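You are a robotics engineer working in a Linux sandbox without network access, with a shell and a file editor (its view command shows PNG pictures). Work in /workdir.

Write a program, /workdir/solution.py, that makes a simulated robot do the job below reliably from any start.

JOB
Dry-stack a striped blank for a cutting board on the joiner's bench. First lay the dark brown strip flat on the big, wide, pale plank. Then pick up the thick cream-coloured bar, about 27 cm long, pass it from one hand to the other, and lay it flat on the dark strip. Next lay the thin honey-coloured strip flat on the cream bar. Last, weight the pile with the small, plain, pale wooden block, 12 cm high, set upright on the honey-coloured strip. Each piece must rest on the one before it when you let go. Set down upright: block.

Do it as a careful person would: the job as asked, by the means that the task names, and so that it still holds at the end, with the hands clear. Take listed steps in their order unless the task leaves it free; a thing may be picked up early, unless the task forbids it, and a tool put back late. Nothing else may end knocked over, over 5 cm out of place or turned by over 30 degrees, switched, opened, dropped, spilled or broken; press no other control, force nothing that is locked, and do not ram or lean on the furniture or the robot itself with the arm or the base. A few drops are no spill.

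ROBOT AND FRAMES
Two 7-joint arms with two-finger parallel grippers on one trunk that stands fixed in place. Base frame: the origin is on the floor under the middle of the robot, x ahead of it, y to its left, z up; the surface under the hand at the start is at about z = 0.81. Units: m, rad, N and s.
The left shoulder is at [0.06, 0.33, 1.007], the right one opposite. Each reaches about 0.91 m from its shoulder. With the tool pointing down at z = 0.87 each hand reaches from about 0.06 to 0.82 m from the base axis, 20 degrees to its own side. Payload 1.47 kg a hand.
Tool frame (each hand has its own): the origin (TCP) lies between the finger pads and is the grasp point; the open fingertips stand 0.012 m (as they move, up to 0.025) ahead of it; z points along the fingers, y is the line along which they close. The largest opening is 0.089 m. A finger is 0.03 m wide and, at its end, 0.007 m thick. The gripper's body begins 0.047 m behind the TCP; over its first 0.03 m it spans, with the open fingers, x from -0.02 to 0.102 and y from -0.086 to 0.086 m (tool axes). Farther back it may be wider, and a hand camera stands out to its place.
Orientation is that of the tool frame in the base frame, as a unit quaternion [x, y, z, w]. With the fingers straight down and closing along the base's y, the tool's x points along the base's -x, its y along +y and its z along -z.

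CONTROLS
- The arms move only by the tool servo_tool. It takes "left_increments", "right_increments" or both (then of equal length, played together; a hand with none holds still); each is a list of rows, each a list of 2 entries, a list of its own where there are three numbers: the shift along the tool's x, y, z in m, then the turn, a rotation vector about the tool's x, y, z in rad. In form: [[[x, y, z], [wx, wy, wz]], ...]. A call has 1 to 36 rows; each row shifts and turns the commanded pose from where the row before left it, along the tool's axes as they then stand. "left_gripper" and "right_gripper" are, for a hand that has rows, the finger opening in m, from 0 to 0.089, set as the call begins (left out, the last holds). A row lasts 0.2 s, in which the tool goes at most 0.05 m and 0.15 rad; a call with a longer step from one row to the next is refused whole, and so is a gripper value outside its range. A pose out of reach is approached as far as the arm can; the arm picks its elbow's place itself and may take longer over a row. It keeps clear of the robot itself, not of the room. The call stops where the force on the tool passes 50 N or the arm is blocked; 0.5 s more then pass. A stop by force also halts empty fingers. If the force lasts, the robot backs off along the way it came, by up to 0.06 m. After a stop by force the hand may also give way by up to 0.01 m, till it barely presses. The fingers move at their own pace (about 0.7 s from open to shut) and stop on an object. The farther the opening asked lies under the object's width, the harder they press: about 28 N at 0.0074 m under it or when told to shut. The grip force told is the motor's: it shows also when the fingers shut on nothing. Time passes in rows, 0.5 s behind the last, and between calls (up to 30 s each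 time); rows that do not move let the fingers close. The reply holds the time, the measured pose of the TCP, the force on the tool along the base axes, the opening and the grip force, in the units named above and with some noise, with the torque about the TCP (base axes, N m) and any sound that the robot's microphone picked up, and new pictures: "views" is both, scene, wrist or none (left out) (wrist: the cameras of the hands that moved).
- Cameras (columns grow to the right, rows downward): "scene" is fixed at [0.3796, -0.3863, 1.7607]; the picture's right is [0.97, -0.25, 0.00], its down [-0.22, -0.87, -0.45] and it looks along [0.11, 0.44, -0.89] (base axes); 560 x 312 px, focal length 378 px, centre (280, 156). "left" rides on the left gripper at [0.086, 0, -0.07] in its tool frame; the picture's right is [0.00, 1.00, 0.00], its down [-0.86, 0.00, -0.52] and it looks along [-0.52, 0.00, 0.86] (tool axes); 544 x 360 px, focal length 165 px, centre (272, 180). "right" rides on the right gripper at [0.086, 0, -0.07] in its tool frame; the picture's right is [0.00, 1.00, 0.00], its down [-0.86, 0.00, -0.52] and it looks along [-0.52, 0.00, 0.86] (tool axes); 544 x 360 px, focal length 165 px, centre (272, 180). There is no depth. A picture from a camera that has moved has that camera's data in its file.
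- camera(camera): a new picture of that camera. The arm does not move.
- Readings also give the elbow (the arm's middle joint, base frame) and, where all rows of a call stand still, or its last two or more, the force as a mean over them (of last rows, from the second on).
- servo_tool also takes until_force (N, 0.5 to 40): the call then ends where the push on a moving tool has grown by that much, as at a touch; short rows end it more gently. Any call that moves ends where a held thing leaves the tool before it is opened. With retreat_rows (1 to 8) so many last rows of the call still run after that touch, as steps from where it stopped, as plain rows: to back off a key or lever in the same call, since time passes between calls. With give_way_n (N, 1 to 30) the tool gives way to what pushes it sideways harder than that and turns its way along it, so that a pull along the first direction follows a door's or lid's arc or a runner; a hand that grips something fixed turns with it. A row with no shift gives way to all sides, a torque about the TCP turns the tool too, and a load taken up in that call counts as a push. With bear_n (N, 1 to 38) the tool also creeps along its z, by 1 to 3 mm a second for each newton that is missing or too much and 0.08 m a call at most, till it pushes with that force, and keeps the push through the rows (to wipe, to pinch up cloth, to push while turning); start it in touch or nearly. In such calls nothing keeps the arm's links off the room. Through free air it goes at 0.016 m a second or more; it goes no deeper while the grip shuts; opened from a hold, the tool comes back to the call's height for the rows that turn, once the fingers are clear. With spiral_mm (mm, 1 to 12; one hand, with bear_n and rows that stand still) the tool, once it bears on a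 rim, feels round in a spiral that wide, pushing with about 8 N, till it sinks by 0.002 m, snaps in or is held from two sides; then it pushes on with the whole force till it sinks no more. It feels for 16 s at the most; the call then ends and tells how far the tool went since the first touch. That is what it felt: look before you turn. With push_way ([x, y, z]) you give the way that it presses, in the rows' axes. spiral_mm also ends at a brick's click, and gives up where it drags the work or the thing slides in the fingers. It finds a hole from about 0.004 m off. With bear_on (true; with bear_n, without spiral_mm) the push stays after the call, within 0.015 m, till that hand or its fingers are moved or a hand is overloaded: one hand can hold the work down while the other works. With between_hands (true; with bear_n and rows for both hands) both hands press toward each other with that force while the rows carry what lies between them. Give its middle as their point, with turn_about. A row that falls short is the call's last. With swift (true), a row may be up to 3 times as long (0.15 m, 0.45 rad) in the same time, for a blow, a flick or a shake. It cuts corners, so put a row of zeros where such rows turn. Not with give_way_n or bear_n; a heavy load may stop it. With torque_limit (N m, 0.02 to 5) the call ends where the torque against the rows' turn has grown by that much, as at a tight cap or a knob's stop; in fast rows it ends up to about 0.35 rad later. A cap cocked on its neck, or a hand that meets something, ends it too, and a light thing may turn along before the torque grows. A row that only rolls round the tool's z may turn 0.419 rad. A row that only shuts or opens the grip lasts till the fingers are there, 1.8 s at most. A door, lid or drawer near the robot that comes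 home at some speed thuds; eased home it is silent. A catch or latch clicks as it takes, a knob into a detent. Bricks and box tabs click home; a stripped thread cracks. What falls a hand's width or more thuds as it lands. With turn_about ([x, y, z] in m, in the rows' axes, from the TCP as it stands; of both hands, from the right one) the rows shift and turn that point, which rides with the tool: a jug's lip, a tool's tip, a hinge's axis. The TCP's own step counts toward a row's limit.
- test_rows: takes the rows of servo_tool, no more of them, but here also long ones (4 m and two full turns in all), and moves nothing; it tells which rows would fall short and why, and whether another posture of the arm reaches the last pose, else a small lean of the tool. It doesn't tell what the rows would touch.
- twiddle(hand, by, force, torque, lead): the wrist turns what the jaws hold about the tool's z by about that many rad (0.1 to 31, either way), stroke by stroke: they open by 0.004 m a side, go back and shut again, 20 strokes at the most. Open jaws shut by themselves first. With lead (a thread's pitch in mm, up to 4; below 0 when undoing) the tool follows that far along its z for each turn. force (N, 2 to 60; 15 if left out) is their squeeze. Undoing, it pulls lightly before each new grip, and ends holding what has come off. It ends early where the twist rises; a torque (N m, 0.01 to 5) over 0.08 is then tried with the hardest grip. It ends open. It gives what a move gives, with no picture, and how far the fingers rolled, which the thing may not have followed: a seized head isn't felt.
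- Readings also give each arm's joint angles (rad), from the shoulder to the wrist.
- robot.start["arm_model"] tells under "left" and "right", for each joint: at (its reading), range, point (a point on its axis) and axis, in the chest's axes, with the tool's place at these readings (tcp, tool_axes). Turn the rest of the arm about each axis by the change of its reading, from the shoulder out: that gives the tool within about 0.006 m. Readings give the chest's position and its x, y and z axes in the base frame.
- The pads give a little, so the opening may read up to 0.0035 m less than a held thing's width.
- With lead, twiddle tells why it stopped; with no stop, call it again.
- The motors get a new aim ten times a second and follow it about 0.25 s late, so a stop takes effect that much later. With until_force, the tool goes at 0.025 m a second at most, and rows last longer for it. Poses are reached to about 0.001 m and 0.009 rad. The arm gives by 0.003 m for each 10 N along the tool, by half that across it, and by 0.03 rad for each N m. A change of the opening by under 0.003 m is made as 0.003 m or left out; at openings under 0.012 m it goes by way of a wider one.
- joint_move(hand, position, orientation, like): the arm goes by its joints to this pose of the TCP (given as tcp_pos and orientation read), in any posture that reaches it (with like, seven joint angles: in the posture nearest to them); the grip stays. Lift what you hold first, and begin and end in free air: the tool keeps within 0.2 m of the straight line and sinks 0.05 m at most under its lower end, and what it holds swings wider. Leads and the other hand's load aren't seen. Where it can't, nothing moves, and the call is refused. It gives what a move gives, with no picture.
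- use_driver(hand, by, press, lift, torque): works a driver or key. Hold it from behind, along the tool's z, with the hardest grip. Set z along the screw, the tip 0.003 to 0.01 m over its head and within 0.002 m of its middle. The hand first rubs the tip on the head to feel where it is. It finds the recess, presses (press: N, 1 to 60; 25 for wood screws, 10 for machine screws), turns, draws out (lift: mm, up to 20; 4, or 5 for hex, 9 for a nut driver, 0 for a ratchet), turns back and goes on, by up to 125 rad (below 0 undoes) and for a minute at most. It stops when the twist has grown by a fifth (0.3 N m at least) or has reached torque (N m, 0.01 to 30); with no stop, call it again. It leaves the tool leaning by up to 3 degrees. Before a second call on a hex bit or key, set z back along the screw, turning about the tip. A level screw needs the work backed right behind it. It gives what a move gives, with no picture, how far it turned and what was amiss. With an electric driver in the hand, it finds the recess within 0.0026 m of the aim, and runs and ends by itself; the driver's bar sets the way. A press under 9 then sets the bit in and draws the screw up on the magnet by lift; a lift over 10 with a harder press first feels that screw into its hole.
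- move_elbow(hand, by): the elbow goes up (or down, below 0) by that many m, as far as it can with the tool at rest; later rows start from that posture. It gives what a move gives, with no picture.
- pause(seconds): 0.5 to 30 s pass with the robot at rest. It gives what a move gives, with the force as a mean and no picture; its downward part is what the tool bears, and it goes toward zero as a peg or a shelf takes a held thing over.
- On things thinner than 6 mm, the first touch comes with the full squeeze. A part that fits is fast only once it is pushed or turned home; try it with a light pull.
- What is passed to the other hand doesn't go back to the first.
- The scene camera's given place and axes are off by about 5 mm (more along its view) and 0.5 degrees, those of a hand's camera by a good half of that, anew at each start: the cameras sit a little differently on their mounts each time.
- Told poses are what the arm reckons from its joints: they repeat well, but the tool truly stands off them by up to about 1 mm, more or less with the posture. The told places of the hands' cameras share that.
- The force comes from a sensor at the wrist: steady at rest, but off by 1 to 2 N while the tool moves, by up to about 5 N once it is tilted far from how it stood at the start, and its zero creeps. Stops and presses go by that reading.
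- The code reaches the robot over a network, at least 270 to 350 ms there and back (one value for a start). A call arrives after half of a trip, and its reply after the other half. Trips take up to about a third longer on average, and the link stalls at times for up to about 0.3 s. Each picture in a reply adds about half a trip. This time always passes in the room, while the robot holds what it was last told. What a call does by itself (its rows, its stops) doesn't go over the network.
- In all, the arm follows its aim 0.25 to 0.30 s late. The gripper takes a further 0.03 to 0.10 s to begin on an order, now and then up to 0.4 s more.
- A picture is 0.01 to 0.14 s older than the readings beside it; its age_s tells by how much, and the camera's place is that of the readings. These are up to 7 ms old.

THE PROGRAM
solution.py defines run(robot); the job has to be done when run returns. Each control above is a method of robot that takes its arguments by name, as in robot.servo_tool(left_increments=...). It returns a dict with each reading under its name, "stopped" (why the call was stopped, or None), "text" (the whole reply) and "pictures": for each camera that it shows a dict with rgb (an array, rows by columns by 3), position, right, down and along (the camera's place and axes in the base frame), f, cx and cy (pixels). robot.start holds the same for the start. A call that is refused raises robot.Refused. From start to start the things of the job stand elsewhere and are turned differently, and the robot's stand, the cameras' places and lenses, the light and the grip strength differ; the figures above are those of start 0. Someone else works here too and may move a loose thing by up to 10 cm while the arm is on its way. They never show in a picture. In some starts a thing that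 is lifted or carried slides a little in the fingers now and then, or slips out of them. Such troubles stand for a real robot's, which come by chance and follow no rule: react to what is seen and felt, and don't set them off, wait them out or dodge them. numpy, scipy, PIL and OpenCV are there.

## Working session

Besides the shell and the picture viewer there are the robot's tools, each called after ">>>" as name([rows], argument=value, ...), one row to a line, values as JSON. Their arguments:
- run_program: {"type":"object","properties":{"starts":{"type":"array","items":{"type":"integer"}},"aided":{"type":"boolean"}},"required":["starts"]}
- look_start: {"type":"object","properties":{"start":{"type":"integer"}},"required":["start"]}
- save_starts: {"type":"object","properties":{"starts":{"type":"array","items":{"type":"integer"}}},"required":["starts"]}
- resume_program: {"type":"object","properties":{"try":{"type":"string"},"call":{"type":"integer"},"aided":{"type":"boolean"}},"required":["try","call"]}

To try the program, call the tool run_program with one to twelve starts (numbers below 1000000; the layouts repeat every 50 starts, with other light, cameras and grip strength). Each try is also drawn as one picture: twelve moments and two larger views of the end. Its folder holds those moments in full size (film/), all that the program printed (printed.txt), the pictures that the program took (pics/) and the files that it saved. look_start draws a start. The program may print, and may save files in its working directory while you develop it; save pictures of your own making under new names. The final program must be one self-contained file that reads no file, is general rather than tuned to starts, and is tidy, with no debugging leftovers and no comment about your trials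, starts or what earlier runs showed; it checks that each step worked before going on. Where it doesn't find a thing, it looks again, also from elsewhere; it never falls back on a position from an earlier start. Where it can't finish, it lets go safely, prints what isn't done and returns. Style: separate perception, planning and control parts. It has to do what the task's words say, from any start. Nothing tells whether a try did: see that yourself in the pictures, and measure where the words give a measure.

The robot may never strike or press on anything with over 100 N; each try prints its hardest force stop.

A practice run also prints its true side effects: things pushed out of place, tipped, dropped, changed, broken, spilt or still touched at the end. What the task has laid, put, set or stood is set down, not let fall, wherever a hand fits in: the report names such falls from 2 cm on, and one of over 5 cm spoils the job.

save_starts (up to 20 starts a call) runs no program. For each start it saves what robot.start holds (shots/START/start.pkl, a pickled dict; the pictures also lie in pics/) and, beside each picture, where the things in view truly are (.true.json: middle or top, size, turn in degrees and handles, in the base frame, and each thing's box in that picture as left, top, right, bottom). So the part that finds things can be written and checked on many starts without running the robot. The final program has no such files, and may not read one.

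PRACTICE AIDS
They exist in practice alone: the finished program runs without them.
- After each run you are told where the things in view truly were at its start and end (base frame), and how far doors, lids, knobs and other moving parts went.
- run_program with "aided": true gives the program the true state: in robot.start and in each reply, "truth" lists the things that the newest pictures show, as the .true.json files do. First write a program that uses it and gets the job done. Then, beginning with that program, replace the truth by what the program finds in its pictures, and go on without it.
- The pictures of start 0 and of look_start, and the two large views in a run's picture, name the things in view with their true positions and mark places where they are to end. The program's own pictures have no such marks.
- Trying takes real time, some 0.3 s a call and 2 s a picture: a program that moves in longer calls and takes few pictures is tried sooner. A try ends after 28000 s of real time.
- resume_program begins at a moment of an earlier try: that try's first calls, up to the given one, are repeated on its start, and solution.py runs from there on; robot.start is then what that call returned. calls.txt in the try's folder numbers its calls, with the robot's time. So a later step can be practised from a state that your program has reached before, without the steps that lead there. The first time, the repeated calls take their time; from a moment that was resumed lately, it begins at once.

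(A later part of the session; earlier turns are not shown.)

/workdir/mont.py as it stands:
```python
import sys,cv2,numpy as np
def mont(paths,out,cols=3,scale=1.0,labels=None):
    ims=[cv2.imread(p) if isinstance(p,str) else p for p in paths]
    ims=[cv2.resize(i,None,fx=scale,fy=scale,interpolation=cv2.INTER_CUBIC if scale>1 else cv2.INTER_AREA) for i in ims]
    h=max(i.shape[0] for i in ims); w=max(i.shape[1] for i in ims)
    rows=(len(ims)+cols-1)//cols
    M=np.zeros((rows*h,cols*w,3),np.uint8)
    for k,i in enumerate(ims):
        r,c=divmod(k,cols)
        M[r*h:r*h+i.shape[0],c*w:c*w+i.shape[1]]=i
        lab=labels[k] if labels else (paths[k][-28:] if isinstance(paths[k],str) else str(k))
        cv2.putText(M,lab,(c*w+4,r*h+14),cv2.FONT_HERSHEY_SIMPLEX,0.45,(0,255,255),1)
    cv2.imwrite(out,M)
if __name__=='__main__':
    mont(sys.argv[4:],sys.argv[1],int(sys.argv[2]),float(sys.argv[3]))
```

View /workdir/v/a.png

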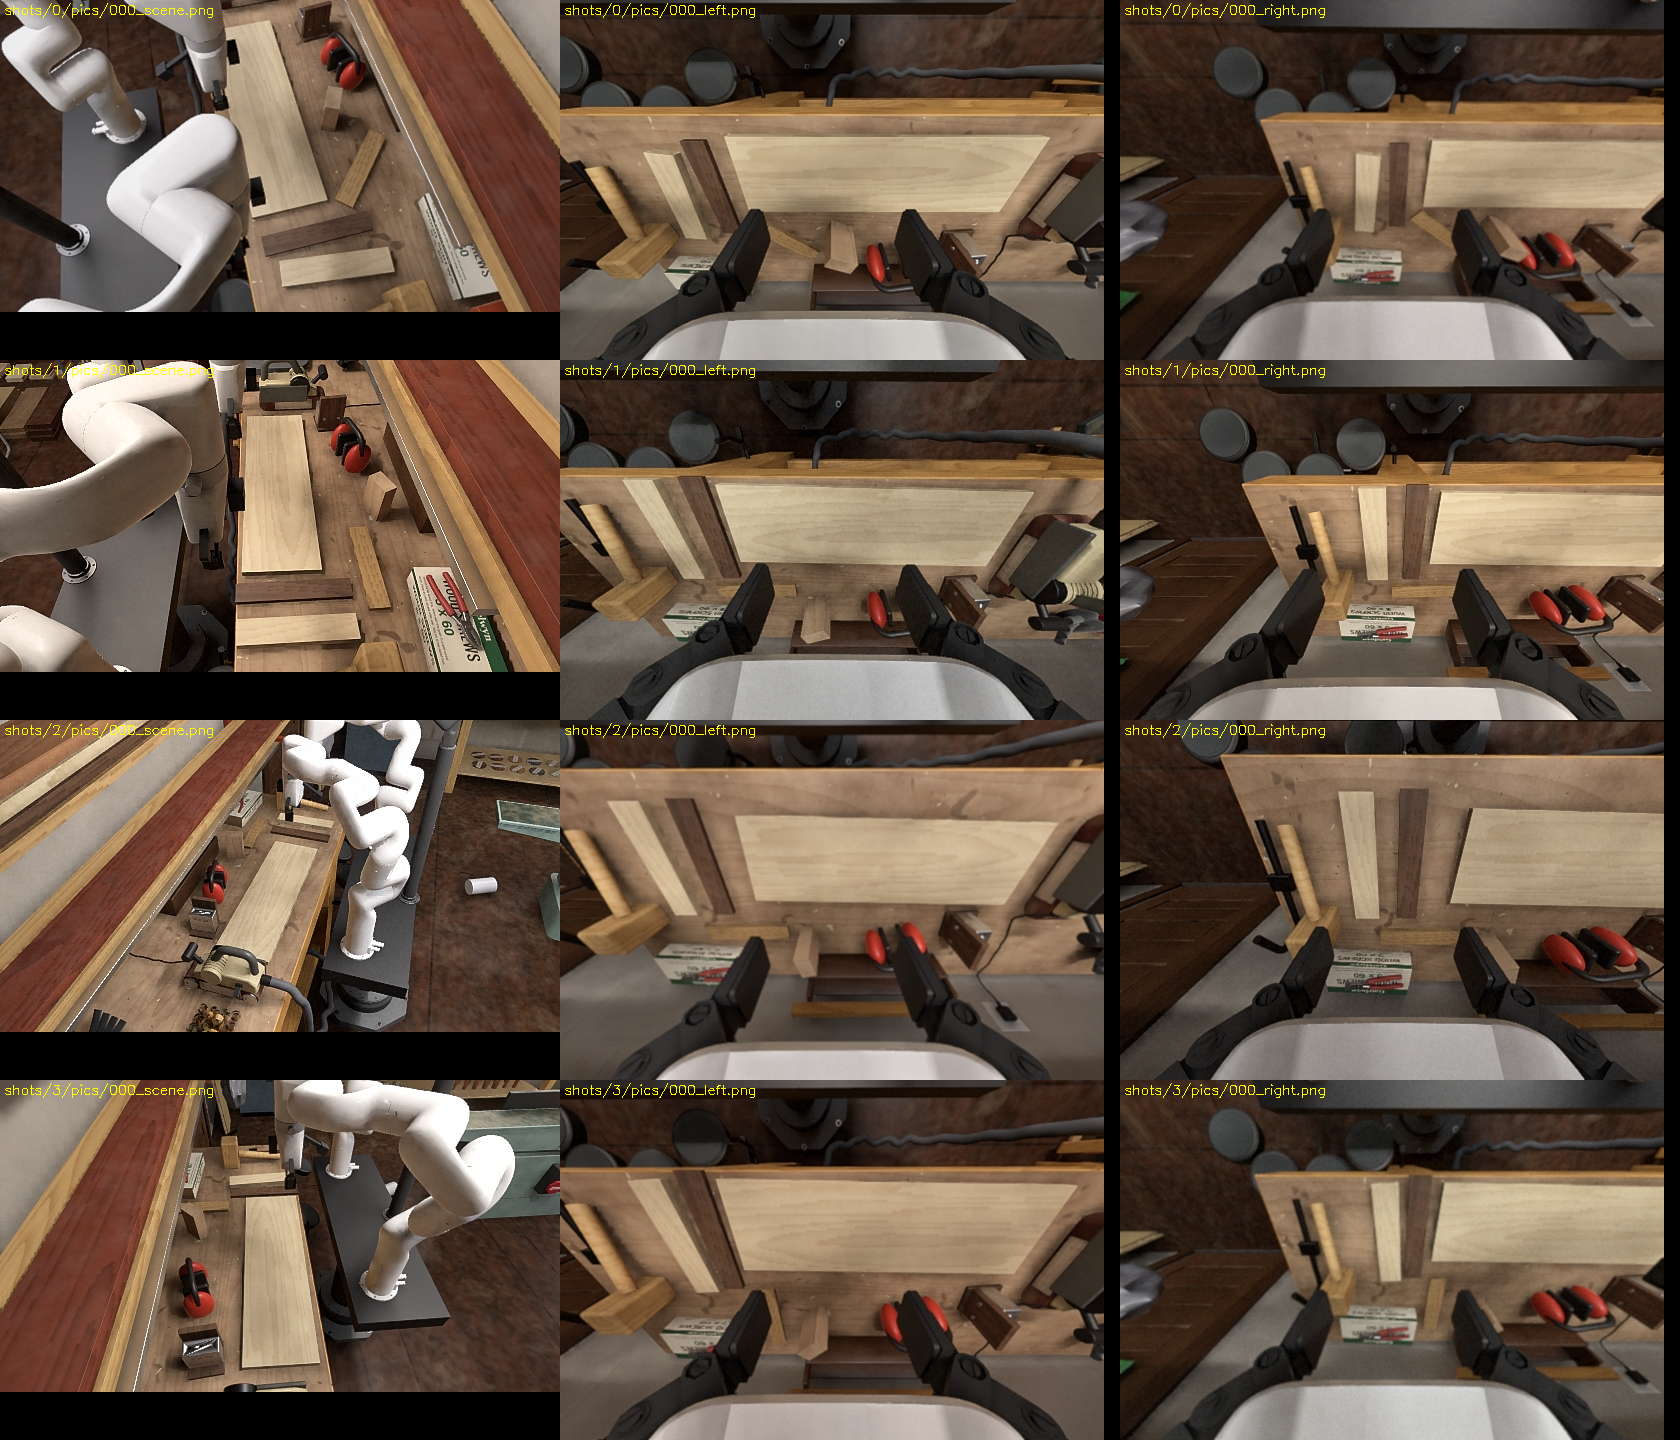

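View /workdir/v/b.png

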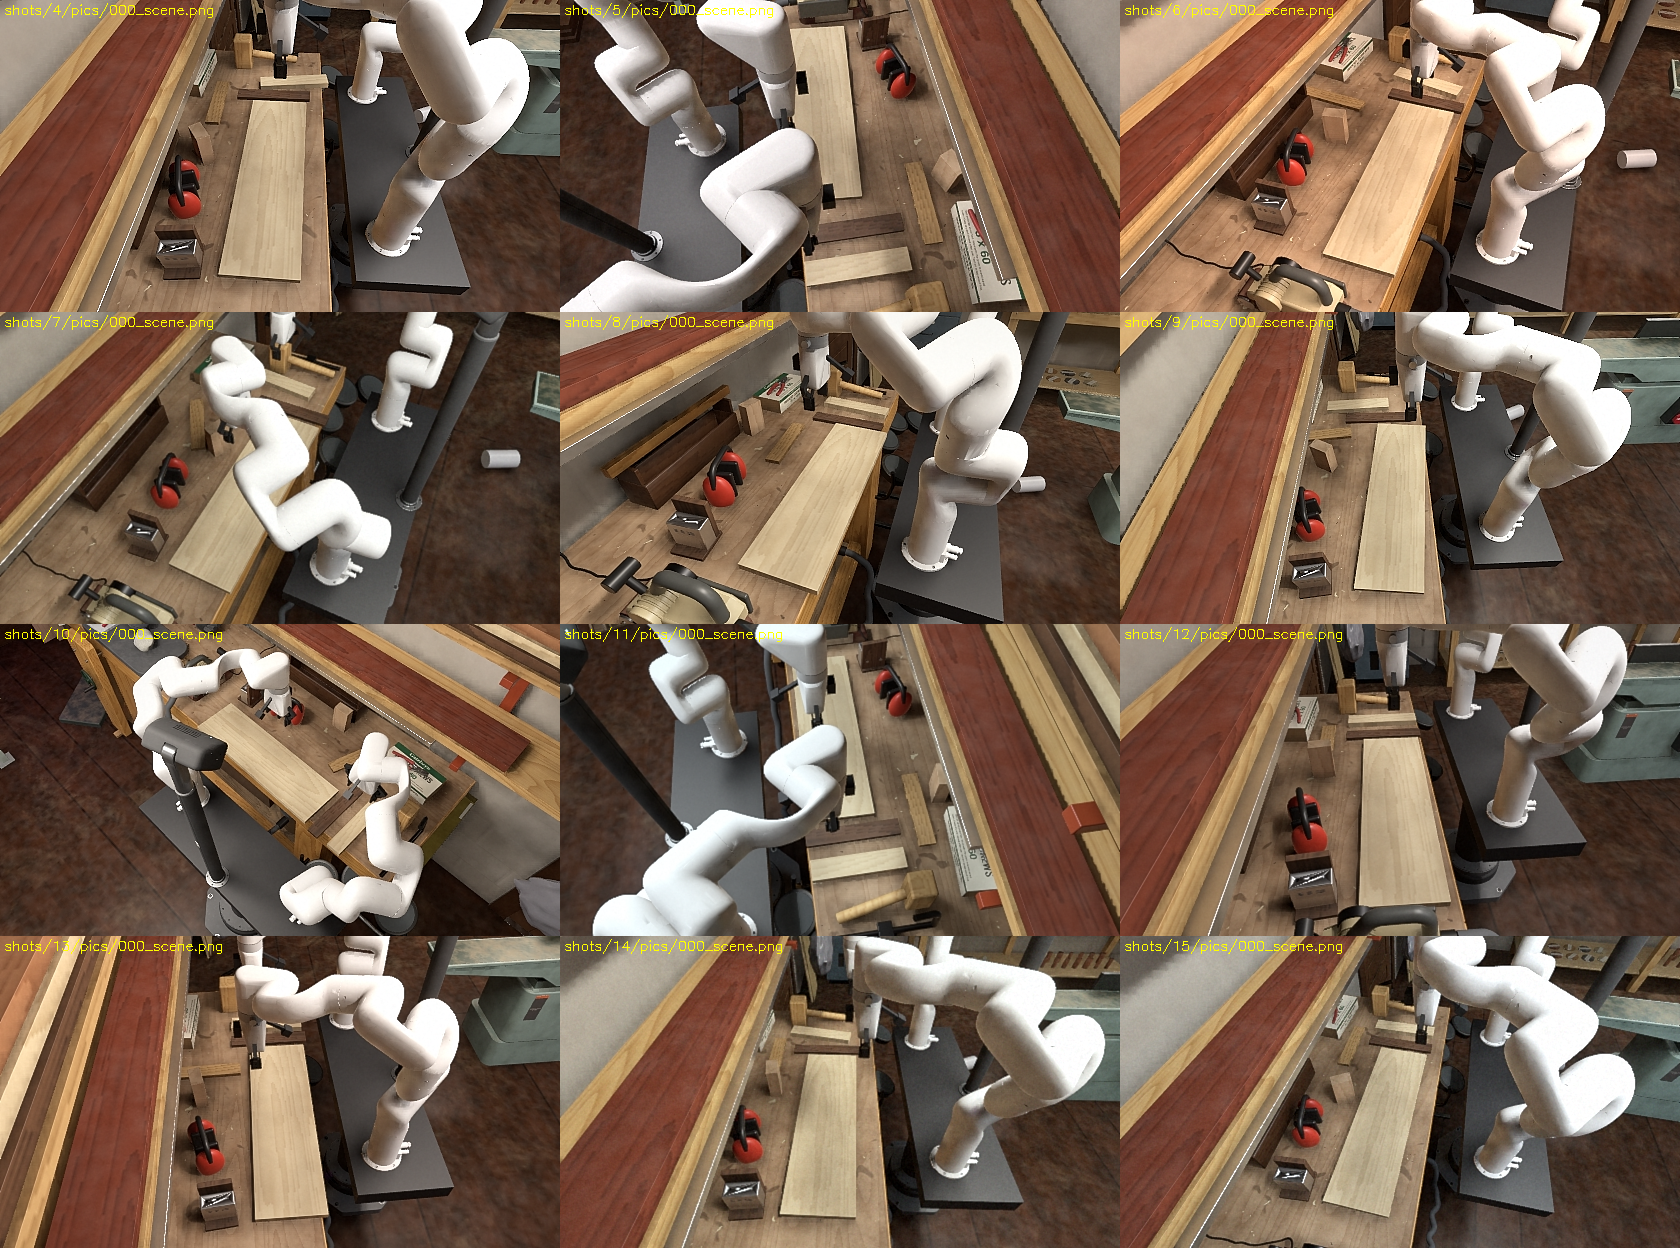

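>>> save_starts(starts=[20,21,22,23,24,25,26,27,28,29,30,31,32,33,34,35,36,37,38,39])

```text
shots/20: start.pkl, pics/000_scene.true.json, pics/000_right.true.json, pics/000_left.true.json
shots/21: start.pkl, pics/000_scene.true.json, pics/000_right.true.json, pics/000_left.true.json
shots/22: start.pkl, pics/000_scene.true.json, pics/000_right.true.json, pics/000_left.true.json
shots/23: start.pkl, pics/000_scene.true.json, pics/000_right.true.json, pics/000_left.true.json
shots/24: start.pkl, pics/000_scene.true.json, pics/000_right.true.json, pics/000_left.true.json
shots/25: start.pkl, pics/000_scene.true.json, pics/000_right.true.json, pics/000_left.true.json
shots/26: start.pkl, pics/000_scene.true.json, pics/000_right.true.json, pics/000_left.true.json
shots/27: start.pkl, pics/000_scene.true.json, pics/000_right.true.json, pics/000_left.true.json
shots/28: start.pkl, pics/000_scene.true.json, pics/000_right.true.json, pics/000_left.true.json
shots/29: start.pkl, pics/000_scene.true.json, pics/000_right.true.json, pics/000_left.true.json
shots/30: start.pkl, pics/000_scene.true.json, pics/000_right.true.json, pics/000_left.true.json
shots/31: start.pkl, pics/000_scene.true.json, pics/000_right.true.json, pics/000_left.true.json
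shots/32: start.pkl, pics/000_scene.true.json, pics/000_right.true.json, pics/000_left.true.json
shots/33: start.pkl, pics/000_scene.true.json, pics/000_right.true.json, pics/000_left.true.json
shots/34: start.pkl, pics/000_scene.true.json, pics/000_right.true.json, pics/000_left.true.json
shots/35: start.pkl, pics/000_scene.true.json, pics/000_right.true.json, pics/000_left.true.json
shots/36: start.pkl, pics/000_scene.true.json, pics/000_right.true.json, pics/000_left.true.json
shots/37: start.pkl, pics/000_scene.true.json, pics/000_right.true.json, pics/000_left.true.json
shots/38: start.pkl, pics/000_scene.true.json, pics/000_right.true.json, pics/000_left.true.json
shots/39: start.pkl, pics/000_scene.true.json, pics/000_right.true.json, pics/000_left.true.json
```

```bash
cd /workdir; cat > tab2.py <<'E'
import json,glob,pickle,sys,os
import numpy as np
for s in sorted(int(x) for x in os.listdir('shots')):
    th={}
    for c in ['scene','left','right']:
        for t in json.load(open(f'shots/{s}/pics/000_{c}.true.json'))['things']:
            th.setdefault(t['name'],t).setdefault('seen',[]).append(c[0])
    o=f'{s:2d} '
    for n,k in [('maple plank','P'),('walnut strip','W'),('maple offcut','M'),('oak strip','O'),('beech block','B'),('joiner mallet','mal'),('long pine plank','rack')]:
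        if n in th:
            t=th[n]; o+=f"{k}({t['centre'][0]:.2f},{t['centre'][1]:+.2f},{(t['yaw']+45)%180-45:4.0f}) "
    o+=str(set(th)-{'maple plank','walnut strip','maple offcut','oak strip','beech block','joiner mallet','long pine plank','bench holdfast','ear muffs','pliers','screw carton','dowel jig','long padauk plank'} or '')
    print(o, th['maple plank']['foot_top_z'])
E
python3 tab2.py; python3 mont.py v/a.png 2 1.6 shots/10/pics/000_scene.png shots/11/pics/000_scene.png shots/8/pics/000_scene.png shots/1/pics/000_scene.png shots/19/pics/000_scene.png shots/17/pics/000_scene.png
```

```text
 0 P(0.48,+0.25,  90) W(0.53,-0.16,   0) M(0.55,-0.25,  -7) O(0.70,-0.01,  48) B(0.66,+0.16, -25) mal(0.57,-0.38,  90)  [0.81, 0.83]
 1 P(0.46,+0.24,  89) W(0.48,-0.14,   0) M(0.48,-0.24,   0) O(0.68,-0.08,  91) B(0.73,+0.11,  25) mal(0.52,-0.35,  90)  [0.81, 0.83]
 2 P(0.42,+0.22,  89) W(0.43,-0.21,   0) M(0.43,-0.31,   0) O(0.64,-0.16,  90) B(0.66,+0.02, 104) mal(0.47,-0.43,  90) rack(0.72,+0.20,  90)  [0.81, 0.83]
 3 P(0.41,+0.27,  89) W(0.43,-0.11,   0) M(0.44,-0.18,   3) O(0.69,-0.03,   0) B(0.68,+0.10,  47) mal(0.47,-0.33,  90) rack(0.77,+0.25,  90)  [0.81, 0.83]
 4 P(0.41,+0.17,  89) W(0.43,-0.21,   0) M(0.35,-0.29,   7) O(0.64,-0.16,  90) B(0.63,+0.11,  35) mal(0.47,-0.43,  90) rack(0.72,+0.20,  90)  [0.81, 0.83]
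 5 P(0.45,+0.36,  86) W(0.48,-0.06,   0) M(0.48,-0.16,   0) O(0.69,-0.01,  90) B(0.77,+0.05,  25) mal(0.53,-0.27,  90)  [0.81, 0.83]
 6 P(0.40,+0.24,  93) W(0.44,-0.14,   1) M(0.46,-0.24,  -8) O(0.76,-0.03,  -2) B(0.65,+0.16, 102) mal(0.53,-0.38,  90) rack(0.77,+0.25,  90)  [0.81, 0.83]
 7 P(0.38,+0.22,  89) W(0.40,-0.16,   0) M(0.49,-0.28,  -6) O(0.69,+0.04, 122) B(0.56,+0.11, -26) mal(0.44,-0.38,  90) rack(0.77,+0.25,  90)  [0.81, 0.83]
 8 P(0.37,+0.25,  89) W(0.43,-0.13,   0) M(0.43,-0.24,  -4) O(0.60,+0.07,  93) B(0.75,+0.04, -14) mal(0.47,-0.34,  90) rack(0.77,+0.25,  90)  [0.81, 0.83]
 9 P(0.41,+0.23,  84) W(0.48,-0.16,   0) M(0.57,-0.24,   3) O(0.71,-0.07,   5) B(0.67,+0.09,  61) mal(0.52,-0.38,  90) rack(0.77,+0.25,  90)  [0.81, 0.83]
10 P(0.37,+0.22,  89) W(0.39,-0.16,   0) M(0.39,-0.26,   0) O(0.64,-0.05, -19) B(0.74,+0.10,   1) mal(0.43,-0.38,  90) rack(0.77,+0.25,  90)  [0.81, 0.83]
11 P(0.41,+0.28,  89) W(0.43,-0.10,   0) M(0.43,-0.20,   0) O(0.64,-0.05,  90) B(0.71,-0.01,  -8) mal(0.47,-0.32,  90) rack(0.77,+0.25,  90)  [0.81, 0.83]
12 P(0.41,+0.33,  89) W(0.43,-0.05,   0) M(0.43,-0.15,   0) O(0.64,+0.00,  90) B(0.63,+0.17,  96) mal(0.47,-0.27,  90) rack(0.77,+0.30,  90)  [0.81, 0.83]
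13 P(0.37,+0.22,  89) W(0.39,-0.16,   0) M(0.39,-0.24,  -4) O(0.62,-0.02,   0) B(0.64,+0.10,  13) mal(0.43,-0.38,  90) rack(0.77,+0.25,  90)  [0.81, 0.83]
14 P(0.47,+0.22,  89) W(0.49,-0.16,   0) M(0.53,-0.27, -11) O(0.70,-0.11,  90) B(0.67,+0.08,  10) mal(0.54,-0.38,  90) rack(0.77,+0.25,  90)  [0.81, 0.83]
15 P(0.46,+0.27,  89) W(0.48,-0.11,   0) M(0.48,-0.21,   0) O(0.69,-0.06,  90) B(0.63,+0.22, 122) mal(0.53,-0.33,  90) rack(0.77,+0.30,  90)  [0.81, 0.83]
16 P(0.41,+0.24,  79) W(0.46,-0.16,   6) M(0.47,-0.26,   0) O(0.75,-0.07,  17) B(0.66,+0.11, 130) mal(0.51,-0.38,  90) rack(0.77,+0.25,  90)  [0.81, 0.83]
17 P(0.39,+0.31,  84) W(0.43,-0.14,   0) M(0.43,-0.24,   0) O(0.64,-0.09,  90) B(0.59,+0.12,  49) mal(0.47,-0.35,  90) rack(0.77,+0.25,  90)  [0.81, 0.83]
18 P(0.42,+0.22,  89) W(0.44,-0.16,   0) M(0.45,-0.27,  -6) O(0.65,-0.00, 129) B(0.66,+0.16,  33) mal(0.49,-0.38,  90)  [0.81, 0.83]
19 P(0.41,+0.26,  89) W(0.43,-0.12,   0) M(0.43,-0.22,   0) O(0.64,-0.07,  90) B(0.61,+0.10,  91) mal(0.47,-0.33,  90) rack(0.77,+0.25,  90)  [0.81, 0.83]
20 P(0.42,+0.27,  87) W(0.48,-0.13,   0) M(0.48,-0.23,   0) O(0.73,+0.04,  93) B(0.63,+0.02, 109) mal(0.52,-0.34,  90)  [0.81, 0.83]
21 P(0.51,+0.22,  89) W(0.53,-0.16,   0) M(0.53,-0.26,   0) O(0.78,-0.07, -15) B(0.73,+0.10, 130) mal(0.57,-0.38,  90)  [0.81, 0.83]
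22 P(0.39,+0.20,  89) W(0.46,-0.21,   0) M(0.43,-0.31,   6) O(0.64,+0.03,  88) B(0.72,+0.10,  28) mal(0.51,-0.43,  90) rack(0.77,+0.20,  90)  [0.81, 0.83]
23 P(0.41,+0.26,  89) W(0.43,-0.12,   0) M(0.43,-0.22,   0) O(0.67,-0.02,   2) B(0.65,+0.12,  -2) mal(0.47,-0.34,  90) rack(0.77,+0.25,  90)  [0.81, 0.83]
24 P(0.42,+0.30,  89) W(0.43,-0.13,   0) M(0.42,-0.23, -10) O(0.69,-0.05,  -5) B(0.71,+0.06,  42) mal(0.47,-0.34,  90) rack(0.77,+0.25,  90)  [0.81, 0.83]
25 P(0.39,+0.31,  90) W(0.44,-0.12, -10) M(0.50,-0.25,  -7) O(0.69,-0.14,  88) B(0.78,-0.07,   5) mal(0.54,-0.38,  90) rack(0.77,+0.25,  90)  [0.81, 0.83]
26 P(0.46,+0.20,  89) W(0.48,-0.18,   0) M(0.46,-0.28,  -5) O(0.84,-0.07,  -1) B(0.75,+0.06,   3) mal(0.52,-0.39,  90)  [0.81, 0.83]
27 P(0.32,+0.17,  89) W(0.34,-0.21,   0) M(0.34,-0.31,   0) O(0.54,-0.08,  81) B(0.47,+0.10, -22) mal(0.38,-0.43,  90) rack(0.72,+0.20,  90) {'wooden tool tote'} [0.81, 0.83]
28 P(0.38,+0.22,  89) W(0.40,-0.16,   0) M(0.40,-0.26,   0) O(0.62,-0.02,  -6) B(0.72,+0.15, 129) mal(0.44,-0.38,  90) rack(0.77,+0.25,  90)  [0.81, 0.83]
29 P(0.41,+0.22,  89) W(0.43,-0.16,   0) M(0.43,-0.26,   0) O(0.68,-0.07,   0) B(0.63,+0.14, 134) mal(0.47,-0.38,  90) rack(0.77,+0.20,  90)  [0.81, 0.83]
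30 P(0.42,+0.17,  89) W(0.44,-0.21,   0) M(0.44,-0.31,   0) O(0.65,-0.16,  90) B(0.80,-0.08,  91) mal(0.49,-0.43,  90) rack(0.72,+0.20,  90)  [0.81, 0.83]
31 P(0.49,+0.30,  87) W(0.51,-0.11, -10) M(0.52,-0.26,   0) O(0.73,-0.11,  90) B(0.76,+0.14, -26)  [0.81, 0.83]
32 P(0.38,+0.27,  89) W(0.40,-0.11,   0) M(0.40,-0.21,   0) O(0.59,-0.11,  90) B(0.69,+0.05, -24) mal(0.45,-0.33,  90)  [0.81, 0.83]
33 P(0.44,+0.27,  88) W(0.44,-0.21,   0) M(0.44,-0.31,   0) O(0.65,-0.21,  93) B(0.67,+0.10, -36) mal(0.48,-0.43,  90) rack(0.72,+0.20,  90)  [0.81, 0.83]
34 P(0.41,+0.29,  89) W(0.43,-0.09,   0) M(0.55,-0.21,   0) O(0.64,-0.04,  90) B(0.69,+0.16,  99) mal(0.47,-0.31,  90) rack(0.77,+0.25,  90)  [0.81, 0.83]
35 P(0.46,+0.24,  89) W(0.48,-0.14,   0) M(0.48,-0.24,   0) O(0.69,-0.09,  90) B(0.76,+0.12, -10) mal(0.53,-0.36,  90) rack(0.82,+0.20,  90)  [0.81, 0.83]
36 P(0.42,+0.30,  94) W(0.47,-0.16,   0) M(0.47,-0.26,   0) O(0.66,-0.18,  98) B(0.70,+0.07,  38) mal(0.51,-0.38,  90) rack(0.77,+0.25,  90)  [0.81, 0.83]
37 P(0.43,+0.29,  90) W(0.48,-0.11,   0) M(0.40,-0.23,  -6) O(0.69,-0.06,  90) B(0.63,+0.17, -18) mal(0.52,-0.33,  90) rack(0.77,+0.30,  90)  [0.81, 0.83]
38 P(0.51,+0.26,  94) W(0.52,-0.16,   0) M(0.52,-0.26,   0) O(0.74,-0.23,  92) B(0.84,-0.08,  11) mal(0.56,-0.38,  90)  [0.81, 0.83]
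39 P(0.42,+0.28,  90) W(0.43,-0.10,   0) M(0.43,-0.20,   0) O(0.64,-0.05,  90) B(0.73,+0.09,  17) mal(0.47,-0.32,  90) rack(0.77,+0.25,  90)  [0.81, 0.83]
```

View /workdir/v/a.png

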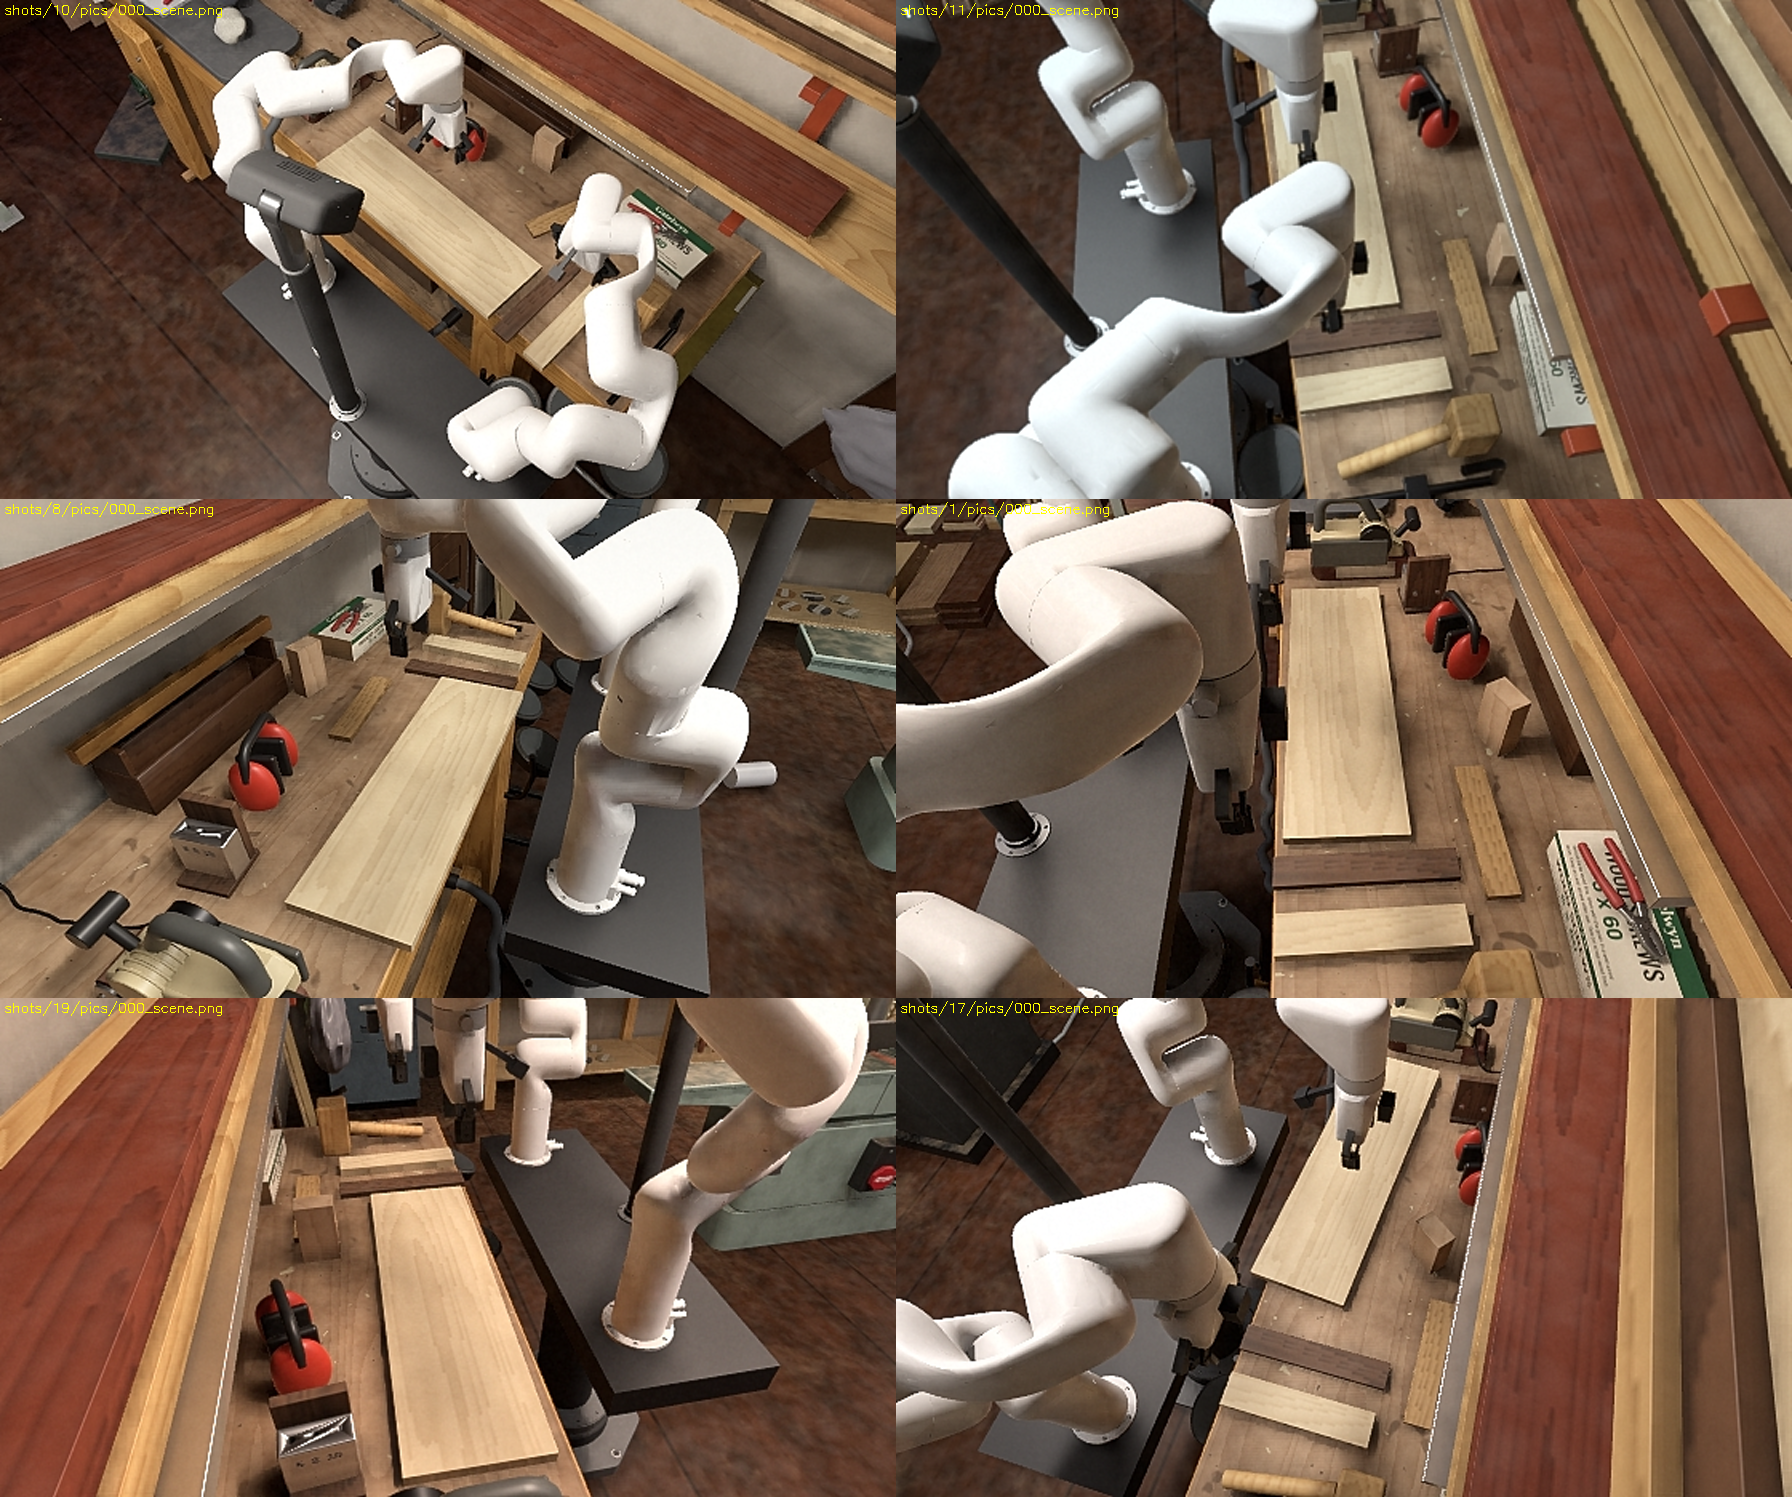

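```bash
cd /workdir; cat > explib.py <<'E'
import numpy as np, pickle
from scipy.spatial.transform import Rotation as Rot
LOG=[]
def tool(yaw=0,tilt=0,roll=0):
    # yaw 0: camera on robot side. tilt>0: fingers swing away from camera side... about tool y
    R0=np.diag([-1.,1,-1])
    return Rot.from_euler('z',yaw,degrees=True).as_matrix()@R0@Rot.from_euler('y',-tilt,degrees=True).as_matrix()@Rot.from_euler('x',roll,degrees=True).as_matrix()
class B:
    def __init__(s,robot): s.r=robot; s.last=robot.start; LOG.append(('start',robot.start))
    def pose(s,h): return np.array(s.last[h+'_tcp_pos']),Rot.from_quat(s.last[h+'_orientation']).as_matrix()
    def rows(s,p0,R0,p1,R1,ds=0.04,da=0.13):
        w=Rot.from_matrix(R0.T@R1).as_rotvec()
        n=max(1,int(np.ceil(max(np.linalg.norm(p1-p0)/ds,np.linalg.norm(w)/da))))
        out=[];R=R0
        for i in range(n):
            out.append([(R.T@(p1-p0)/n).tolist(),(w/n).tolist()]); R=R@Rot.from_rotvec(w/n).as_matrix()
        return out
    def go(s,h,p,R=None,tag='',ds=0.04,**kw):
        p0,R0=s.pose(h); p=np.array(p,float); R=R0 if R is None else R
        rows=s.rows(p0,R0,p,R,ds)
        s.last=r=s.r.servo_tool(**{h+'_increments':rows},**kw); LOG.append((tag,r))
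        p1,R1=s.pose(h)
        print(tag,h,'t',r['time_s'],'err mm',np.round((p1-p)*1e3,1),'rot',round(Rot.from_matrix(R1.T@R).magnitude(),4),r['stopped'],r[h+'_joint angles'],r[h+'_elbow'],r[h+'_contact_force'])
        return r
    def save(s): pickle.dump(LOG,open('log.pkl','wb'))
E
cat explib.py > solution.py; cat >> solution.py <<'E'
import os
def run(robot):
    print(os.getcwd(),os.listdir('.'),[a for a in dir(robot) if not a.startswith('_')])
    b=B(robot)
    print(tool(0,30)[:,2])
    p0,R0=b.pose('left')
    t=robot.test_rows(left_increments=b.rows(p0,R0,np.array([0.95,0.1,0.9]),tool(0,0)))
    print({k:v for k,v in t.items() if k!='pictures'})
    t=robot.test_rows(left_increments=b.rows(p0,R0,np.array([0.45,0.1,1.0]),tool(0,0)))
    print({k:v for k,v in t.items() if k!='pictures'})
    r=b.go('right',[0.35,-0.35,1.1],tool(0,0),'r0')
    print(r['text'])
    for y in (0.14,0.20):
        b.go('left',[0.42,y,1.02],tool(0,-60),'fw',views='wrist')
    b.go('left',[0.42,0.2,0.96],tool(0,-60),'fw',views='wrist')
    b.go('left',[0.40,0.2,1.05],tool(0,0),'mid')
    b.go('left',[0.42,0.2,1.02],tool(90,0),'mid')
    for y in (0.2,0.15,0.10):
        b.go('left',[0.45,y,1.03],tool(178,30),'cf',views='wrist')
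    for y in (0.1,0.15,0.20):
        b.go('left',[0.47,y,1.0],tool(178,75),'cf',views='wrist')
    b.go('left',[0.40,0.15,1.0],tool(178,0),'cf',views='both')
    b.save()
E
```

```text
(no output)
```

>>> run_program(starts=[2])

```text
start 2: the program ran to its end; ended at 27 s after 15 calls; force stops 1, the hardest at 50 N; side effects: none; picture: runs/003_start2/film.png
truly, at the start (base frame, m): walnut strip middle [0.427, -0.21, 0.817], turned 0.0 degrees; maple plank middle [0.424, 0.224, 0.82], turned 89.0 degrees; maple offcut middle [0.427, -0.31, 0.821], turned 0.0 degrees; oak strip middle [0.637, -0.16, 0.817], turned -90.0 degrees; beech block middle [0.659, 0.023, 0.87], turned -76.0 degrees; joiner mallet middle [0.471, -0.426, 0.875], turned -90.0 degrees; long pine plank middle [0.72, 0.2, 1.202], turned -90.0 degrees; bench holdfast middle [0.473, -0.5, 0.879], turned -90.0 degrees; ear muffs middle [0.647, 0.27, 0.878], turned -75.0 degrees; pliers middle [0.76, -0.302, 0.878], turned -82.0 degrees; long padauk plank middle [0.68, 0.4, 1.235], turned -90.0 degrees
truly, at the end (base frame, m): walnut strip middle [0.427, -0.21, 0.817], turned 0.0 degrees; maple plank middle [0.424, 0.224, 0.82], turned 89.0 degrees; maple offcut middle [0.427, -0.31, 0.821], turned 0.0 degrees; oak strip middle [0.637, -0.16, 0.817], turned -90.0 degrees; beech block middle [0.659, 0.023, 0.87], turned -76.0 degrees; ear muffs middle [0.647, 0.27, 0.878], turned -75.0 degrees; joiner mallet middle [0.471, -0.426, 0.875], turned -90.0 degrees; bench holdfast middle [0.473, -0.5, 0.879], turned -90.0 degrees; long pine plank middle [0.722, 0.199, 1.202], turned -90.0 degrees; dowel jig middle [0.607, 0.465, 0.875], turned -85.0 degrees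; wooden tool tote middle [0.79, 0.23, 0.895], turned -90.0 degrees; long padauk plank middle [0.688, 0.399, 1.235], turned -89.0 degrees
2.813] [0.1919, 0.261, 1.265] [3.7, 1.2, 0.1]
fw left t 6.7 err mm [-27.6 -74.7  50.7] rot 0.2781 stopped in row 3 (left hand): the arm was blocked (hand on something outside); the commanded pose is now the measured one [0.574, 0.314, -0.26, 1.412, 0.337, 2.162, -2.836] [0.184, 0.2659, 1.2702] [-1.3, 1.8, 0.9]
fw left t 8.0 err mm [-26.3 -70.9 104.5] rot 0.2678 stopped in row 2 (left hand): the force on the tool passed its limit at 50 N (the readings are from after the stop); the commanded pose is now the measured one [0.564, 0.325, -0.258, 1.421, 0.335, 2.159, -2.852] [0.1871, 0.2658, 1.2689] [-1.3, 2.2, 0.9]
mid left t 10.4 err mm [ 0.3 -0.1 -0.2] rot 0.0045 None [0.597, -0.398, -0.188, 2.187, -0.079, 1.349, -2.705] [0.011, 0.375, 1.297] [0.1, -0.2, 0.2]
mid left t 13.9 err mm [-0.3  0.2 -0.1] rot 0.0049 None [0.353, -0.319, -0.003, 2.211, -0.005, 1.253, -1.22] [0.0211, 0.3451, 1.3019] [0.0, -0.2, 0.2]
cf left t 17.4 err mm [-0.1 -1.3  1.9] rot 0.0075 None [0.248, 0.209, 0.005, 1.585, 0.115, 1.854, 0.22] [0.169, 0.302, 1.2829] [-0.4, 1.3, 1.2]
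cf left t 19.1 err mm [-0.3  3.3  0.4] rot 0.0075 stopped in row 2 (left hand): the arm was blocked (hand on something outside); the commanded pose is now the measured one [0.3, 0.265, 0.042, 1.517, 0.143, 1.862, 0.307] [0.1809, 0.2899, 1.2759] [-0.7, 1.6, 0.8]
cf left t 20.8 err mm [-0.5  1.3 -0.6] rot 0.0055 stopped in row 2 (left hand): the arm was blocked; the commanded pose is now the measured one [0.358, 0.337, 0.079, 1.426, 0.175, 1.866, 0.412] [0.1951, 0.2752, 1.266] [-0.8, 1.6, 1.2]
cf left t 22.1 err mm [-22.7   0.6  32.5] rot 0.7705 stopped in row 2 (left hand): the arm was blocked (hand on something outside); the commanded pose is now the measured one [0.356, 0.344, 0.08, 1.408, 0.182, 1.888, 0.412] [0.1969, 0.274, 1.265] [-0.7, 1.8, 0.7]
cf left t 23.5 err mm [-26.4 -50.2  38.4] rot 0.7456 stopped in row 2 (left hand): the arm was blocked (hand on something outside); the commanded pose is now the measured one [0.353, 0.358, 0.086, 1.379, 0.192, 1.929, 0.403] [0.2011, 0.2739, 1.2631] [-2.8, 2.2, 1.8]
cf left t 24.8 err mm [-28.5 -99.9  42.7] rot 0.7254 stopped in row 2 (left hand): the arm was blocked (hand on something outside); the commanded pose is now the measured one [0.349, 0.365, 0.089, 1.358, 0.195, 1.957, 0.394] [0.2029, 0.273, 1.2621] [-0.5, 1.5, 1.0]
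cf left t 26.8 err mm [ 0.9  0.5 -1.6] rot 0.0064 None [0.368, -0.3, 0.103, 2.255, 0.037, 1.19, 0.419] [0.024, 0.3381, 1.3024] [0.2, -0.4, 0.4]
```

```bash
cd /workdir; ls runs/003_start2 runs/003_start2/*/; head -c 4500 runs/003_start2/printed.txt
```

```text
runs/003_start2:
calls.txt
film
film.png
log.pkl
pics
printed.txt
solution.py

runs/003_start2/film/:
00_0s.png
01_7s.png
02_7s.png
03_14s.png
04_14s.png
05_19s.png
06_19s.png
07_25s.png
08_25s.png
09_27s.png
10_27s.png
11_27s.png

runs/003_start2/pics/:
000_left.json
000_left.png
000_right.json
000_right.png
000_scene.json
000_scene.png
004_left.json
004_left.png
005_left.json
005_left.png
007_left.json
007_left.png
011_left.json
011_left.png
012_left.json
012_left.png
014_left.json
014_left.png
015_left.json
015_left.png
016_left.json
016_left.png
017_left.json
017_left.png
019_left.json
019_left.png
019_scene.json
019_scene.png
/workdir/runs/003_start2 ['.link', 'solution.py', 'printed.txt', 'pics'] ['Refused', 'start']
[ 0.5        0.        -0.8660254]
{'stopped': None, 'text': 'left hand would fall short: row 9, 10, 11, 12, 13, 14, 15, 16 (row 9: the arm is stretched; short by 0.005 m and 0.0 rad; no clear posture reaches the last pose from here)', 'left hand would fall short': 'row 9, 10, 11, 12, 13, 14, 15, 16 (row 9: the arm is stretched; short by 0.005 m and 0.0 rad; no clear posture reaches the last pose from here)'}
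{'stopped': None, 'text': 'every row is in reach', 'every row is in reach': ''}
r0 right t 2.0 err mm [-0.1 -0.3  0.1] rot 0.0028 None [1.136, -0.958, -0.658, 2.169, -0.538, 1.78, -2.55] [-0.0021, -0.5389, 1.2091] [0.1, -0.4, 0.3]
time_s: 2.0
left_tcp_pos: [0.3815, 0.0918, 1.1333]
left_orientation: [0.002, 1.0, -0.002, 0.001]
left_contact_force: [-0.1, -0.2, 0.0]
left_ft_torque: [0.04, -0.01, 0.01]
left_opening: 0.0888
left_grasp_force: 0.2
left_joint angles: [0.789, -0.244, -0.127, 1.819, -0.028, 1.564, -2.478]
left_elbow: [0.0498, 0.3491, 1.3042]
right_tcp_pos: [0.3499, -0.3503, 1.1001]
right_orientation: [0.0, 1.0, 0.001, 0.001]
right_contact_force: [0.1, -0.4, 0.3]
right_ft_torque: [0.07, 0.03, 0.01]
right_opening: 0.0888
right_grasp_force: 0.1
right_joint angles: [1.136, -0.958, -0.658, 2.169, -0.538, 1.78, -2.55]
right_elbow: [-0.0021, -0.5389, 1.2091]
right joints allow a turn about the tool's z of: [6.283, -1.396]
chest position: [-0.0002, 0.0, 1.0071]
chest axes: [[1.0, 0.0, 0.0001], [0.0, 1.0, -0.0001], [-0.0001, 0.0001, 1.0]]
fw left t 4.5 err mm [-12.8 -17.2  44.2] rot 0.2999 stopped in row 9 (left hand): the arm was blocked (hand on something outside); the commanded pose is now the measured one [0.578, 0.351, -0.279, 1.375, 0.346, 2.142, -2.813] [0.1919, 0.261, 1.265] [3.7, 1.2, 0.1]
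fw left t 6.7 err mm [-27.6 -74.7  50.7] rot 0.2781 stopped in row 3 (left hand): the arm was blocked (hand on something outside); the commanded pose is now the measured one [0.574, 0.314, -0.26, 1.412, 0.337, 2.162, -2.836] [0.184, 0.2659, 1.2702] [-1.3, 1.8, 0.9]
fw left t 8.0 err mm [-26.3 -70.9 104.5] rot 0.2678 stopped in row 2 (left hand): the force on the tool passed its limit at 50 N (the readings are from after the stop); the commanded pose is now the measured one [0.564, 0.325, -0.258, 1.421, 0.335, 2.159, -2.852] [0.1871, 0.2658, 1.2689] [-1.3, 2.2, 0.9]
mid left t 10.4 err mm [ 0.3 -0.1 -0.2] rot 0.0045 None [0.597, -0.398, -0.188, 2.187, -0.079, 1.349, -2.705] [0.011, 0.375, 1.297] [0.1, -0.2, 0.2]
mid left t 13.9 err mm [-0.3  0.2 -0.1] rot 0.0049 None [0.353, -0.319, -0.003, 2.211, -0.005, 1.253, -1.22] [0.0211, 0.3451, 1.3019] [0.0, -0.2, 0.2]
cf left t 17.4 err mm [-0.1 -1.3  1.9] rot 0.0075 None [0.248, 0.209, 0.005, 1.585, 0.115, 1.854, 0.22] [0.169, 0.302, 1.2829] [-0.4, 1.3, 1.2]
cf left t 19.1 err mm [-0.3  3.3  0.4] rot 0.0075 stopped in row 2 (left hand): the arm was blocked (hand on something outside); the commanded pose is now the measured one [0.3, 0.265, 0.042, 1.517, 0.143, 1.862, 0.307] [0.1809, 0.2899, 1.2759] [-0.7, 1.6, 0.8]
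cf left t 20.8 err mm [-0.5  1.3 -0.6] rot 0.0055 stopped in row 2 (left hand): the arm was blocked; the commanded pose is now the measured one [0.358, 0.337, 0.079, 1.426, 0.175, 1.866, 0.412] [0.1951, 0.2752, 1.266] [-0.8, 1.6, 1.2]
cf left t 22.1 err mm [-22.7   0.6  32.5] rot 0.7705 stopped in row 2 (left hand): the arm was blocked (hand on something outside); the commanded pose is now the measured one [0.356, 0.344, 0.08, 1.408, 0.182, 1.888, 0.412] [0.1969, 0.274, 1.265] [-0.7, 1.8, 0.7]
cf left t 23.5 err mm [-26.4 -50.2  38.4] rot 0.7456 stopped in row 2 (left hand): the arm was blocked (hand on something outside); the commanded pose is now the measured one [0.353, 0.358, 0.086, 1.379, 0.192, 1.929, 0.403] [0.2011, 0.2739, 1.2631] [-2.8, 2.2, 1.8]
cf left t 24.8 err mm [-28.5 -99.9  42.7] rot 0.7254 stopped in row 2 (left hand): the arm was blocked (hand on something outside); the commanded pose is now the measured one [0.349, 0.365, 0.089, 1.358, 0.195, 1.957, 0.394] [0.2029, 0.273, 1.2621] [-0.5, 1.5, 1.0]
cf left t 26.8 err mm [ 0.9  0.5 -1.6] rot 0.0064 None [0.368, -0.3, 0.103, 2.255, 0.037, 1.19, 0.419] [0.024, 0.3381, 1.3024] [0.2, -0.4, 0.4]
```

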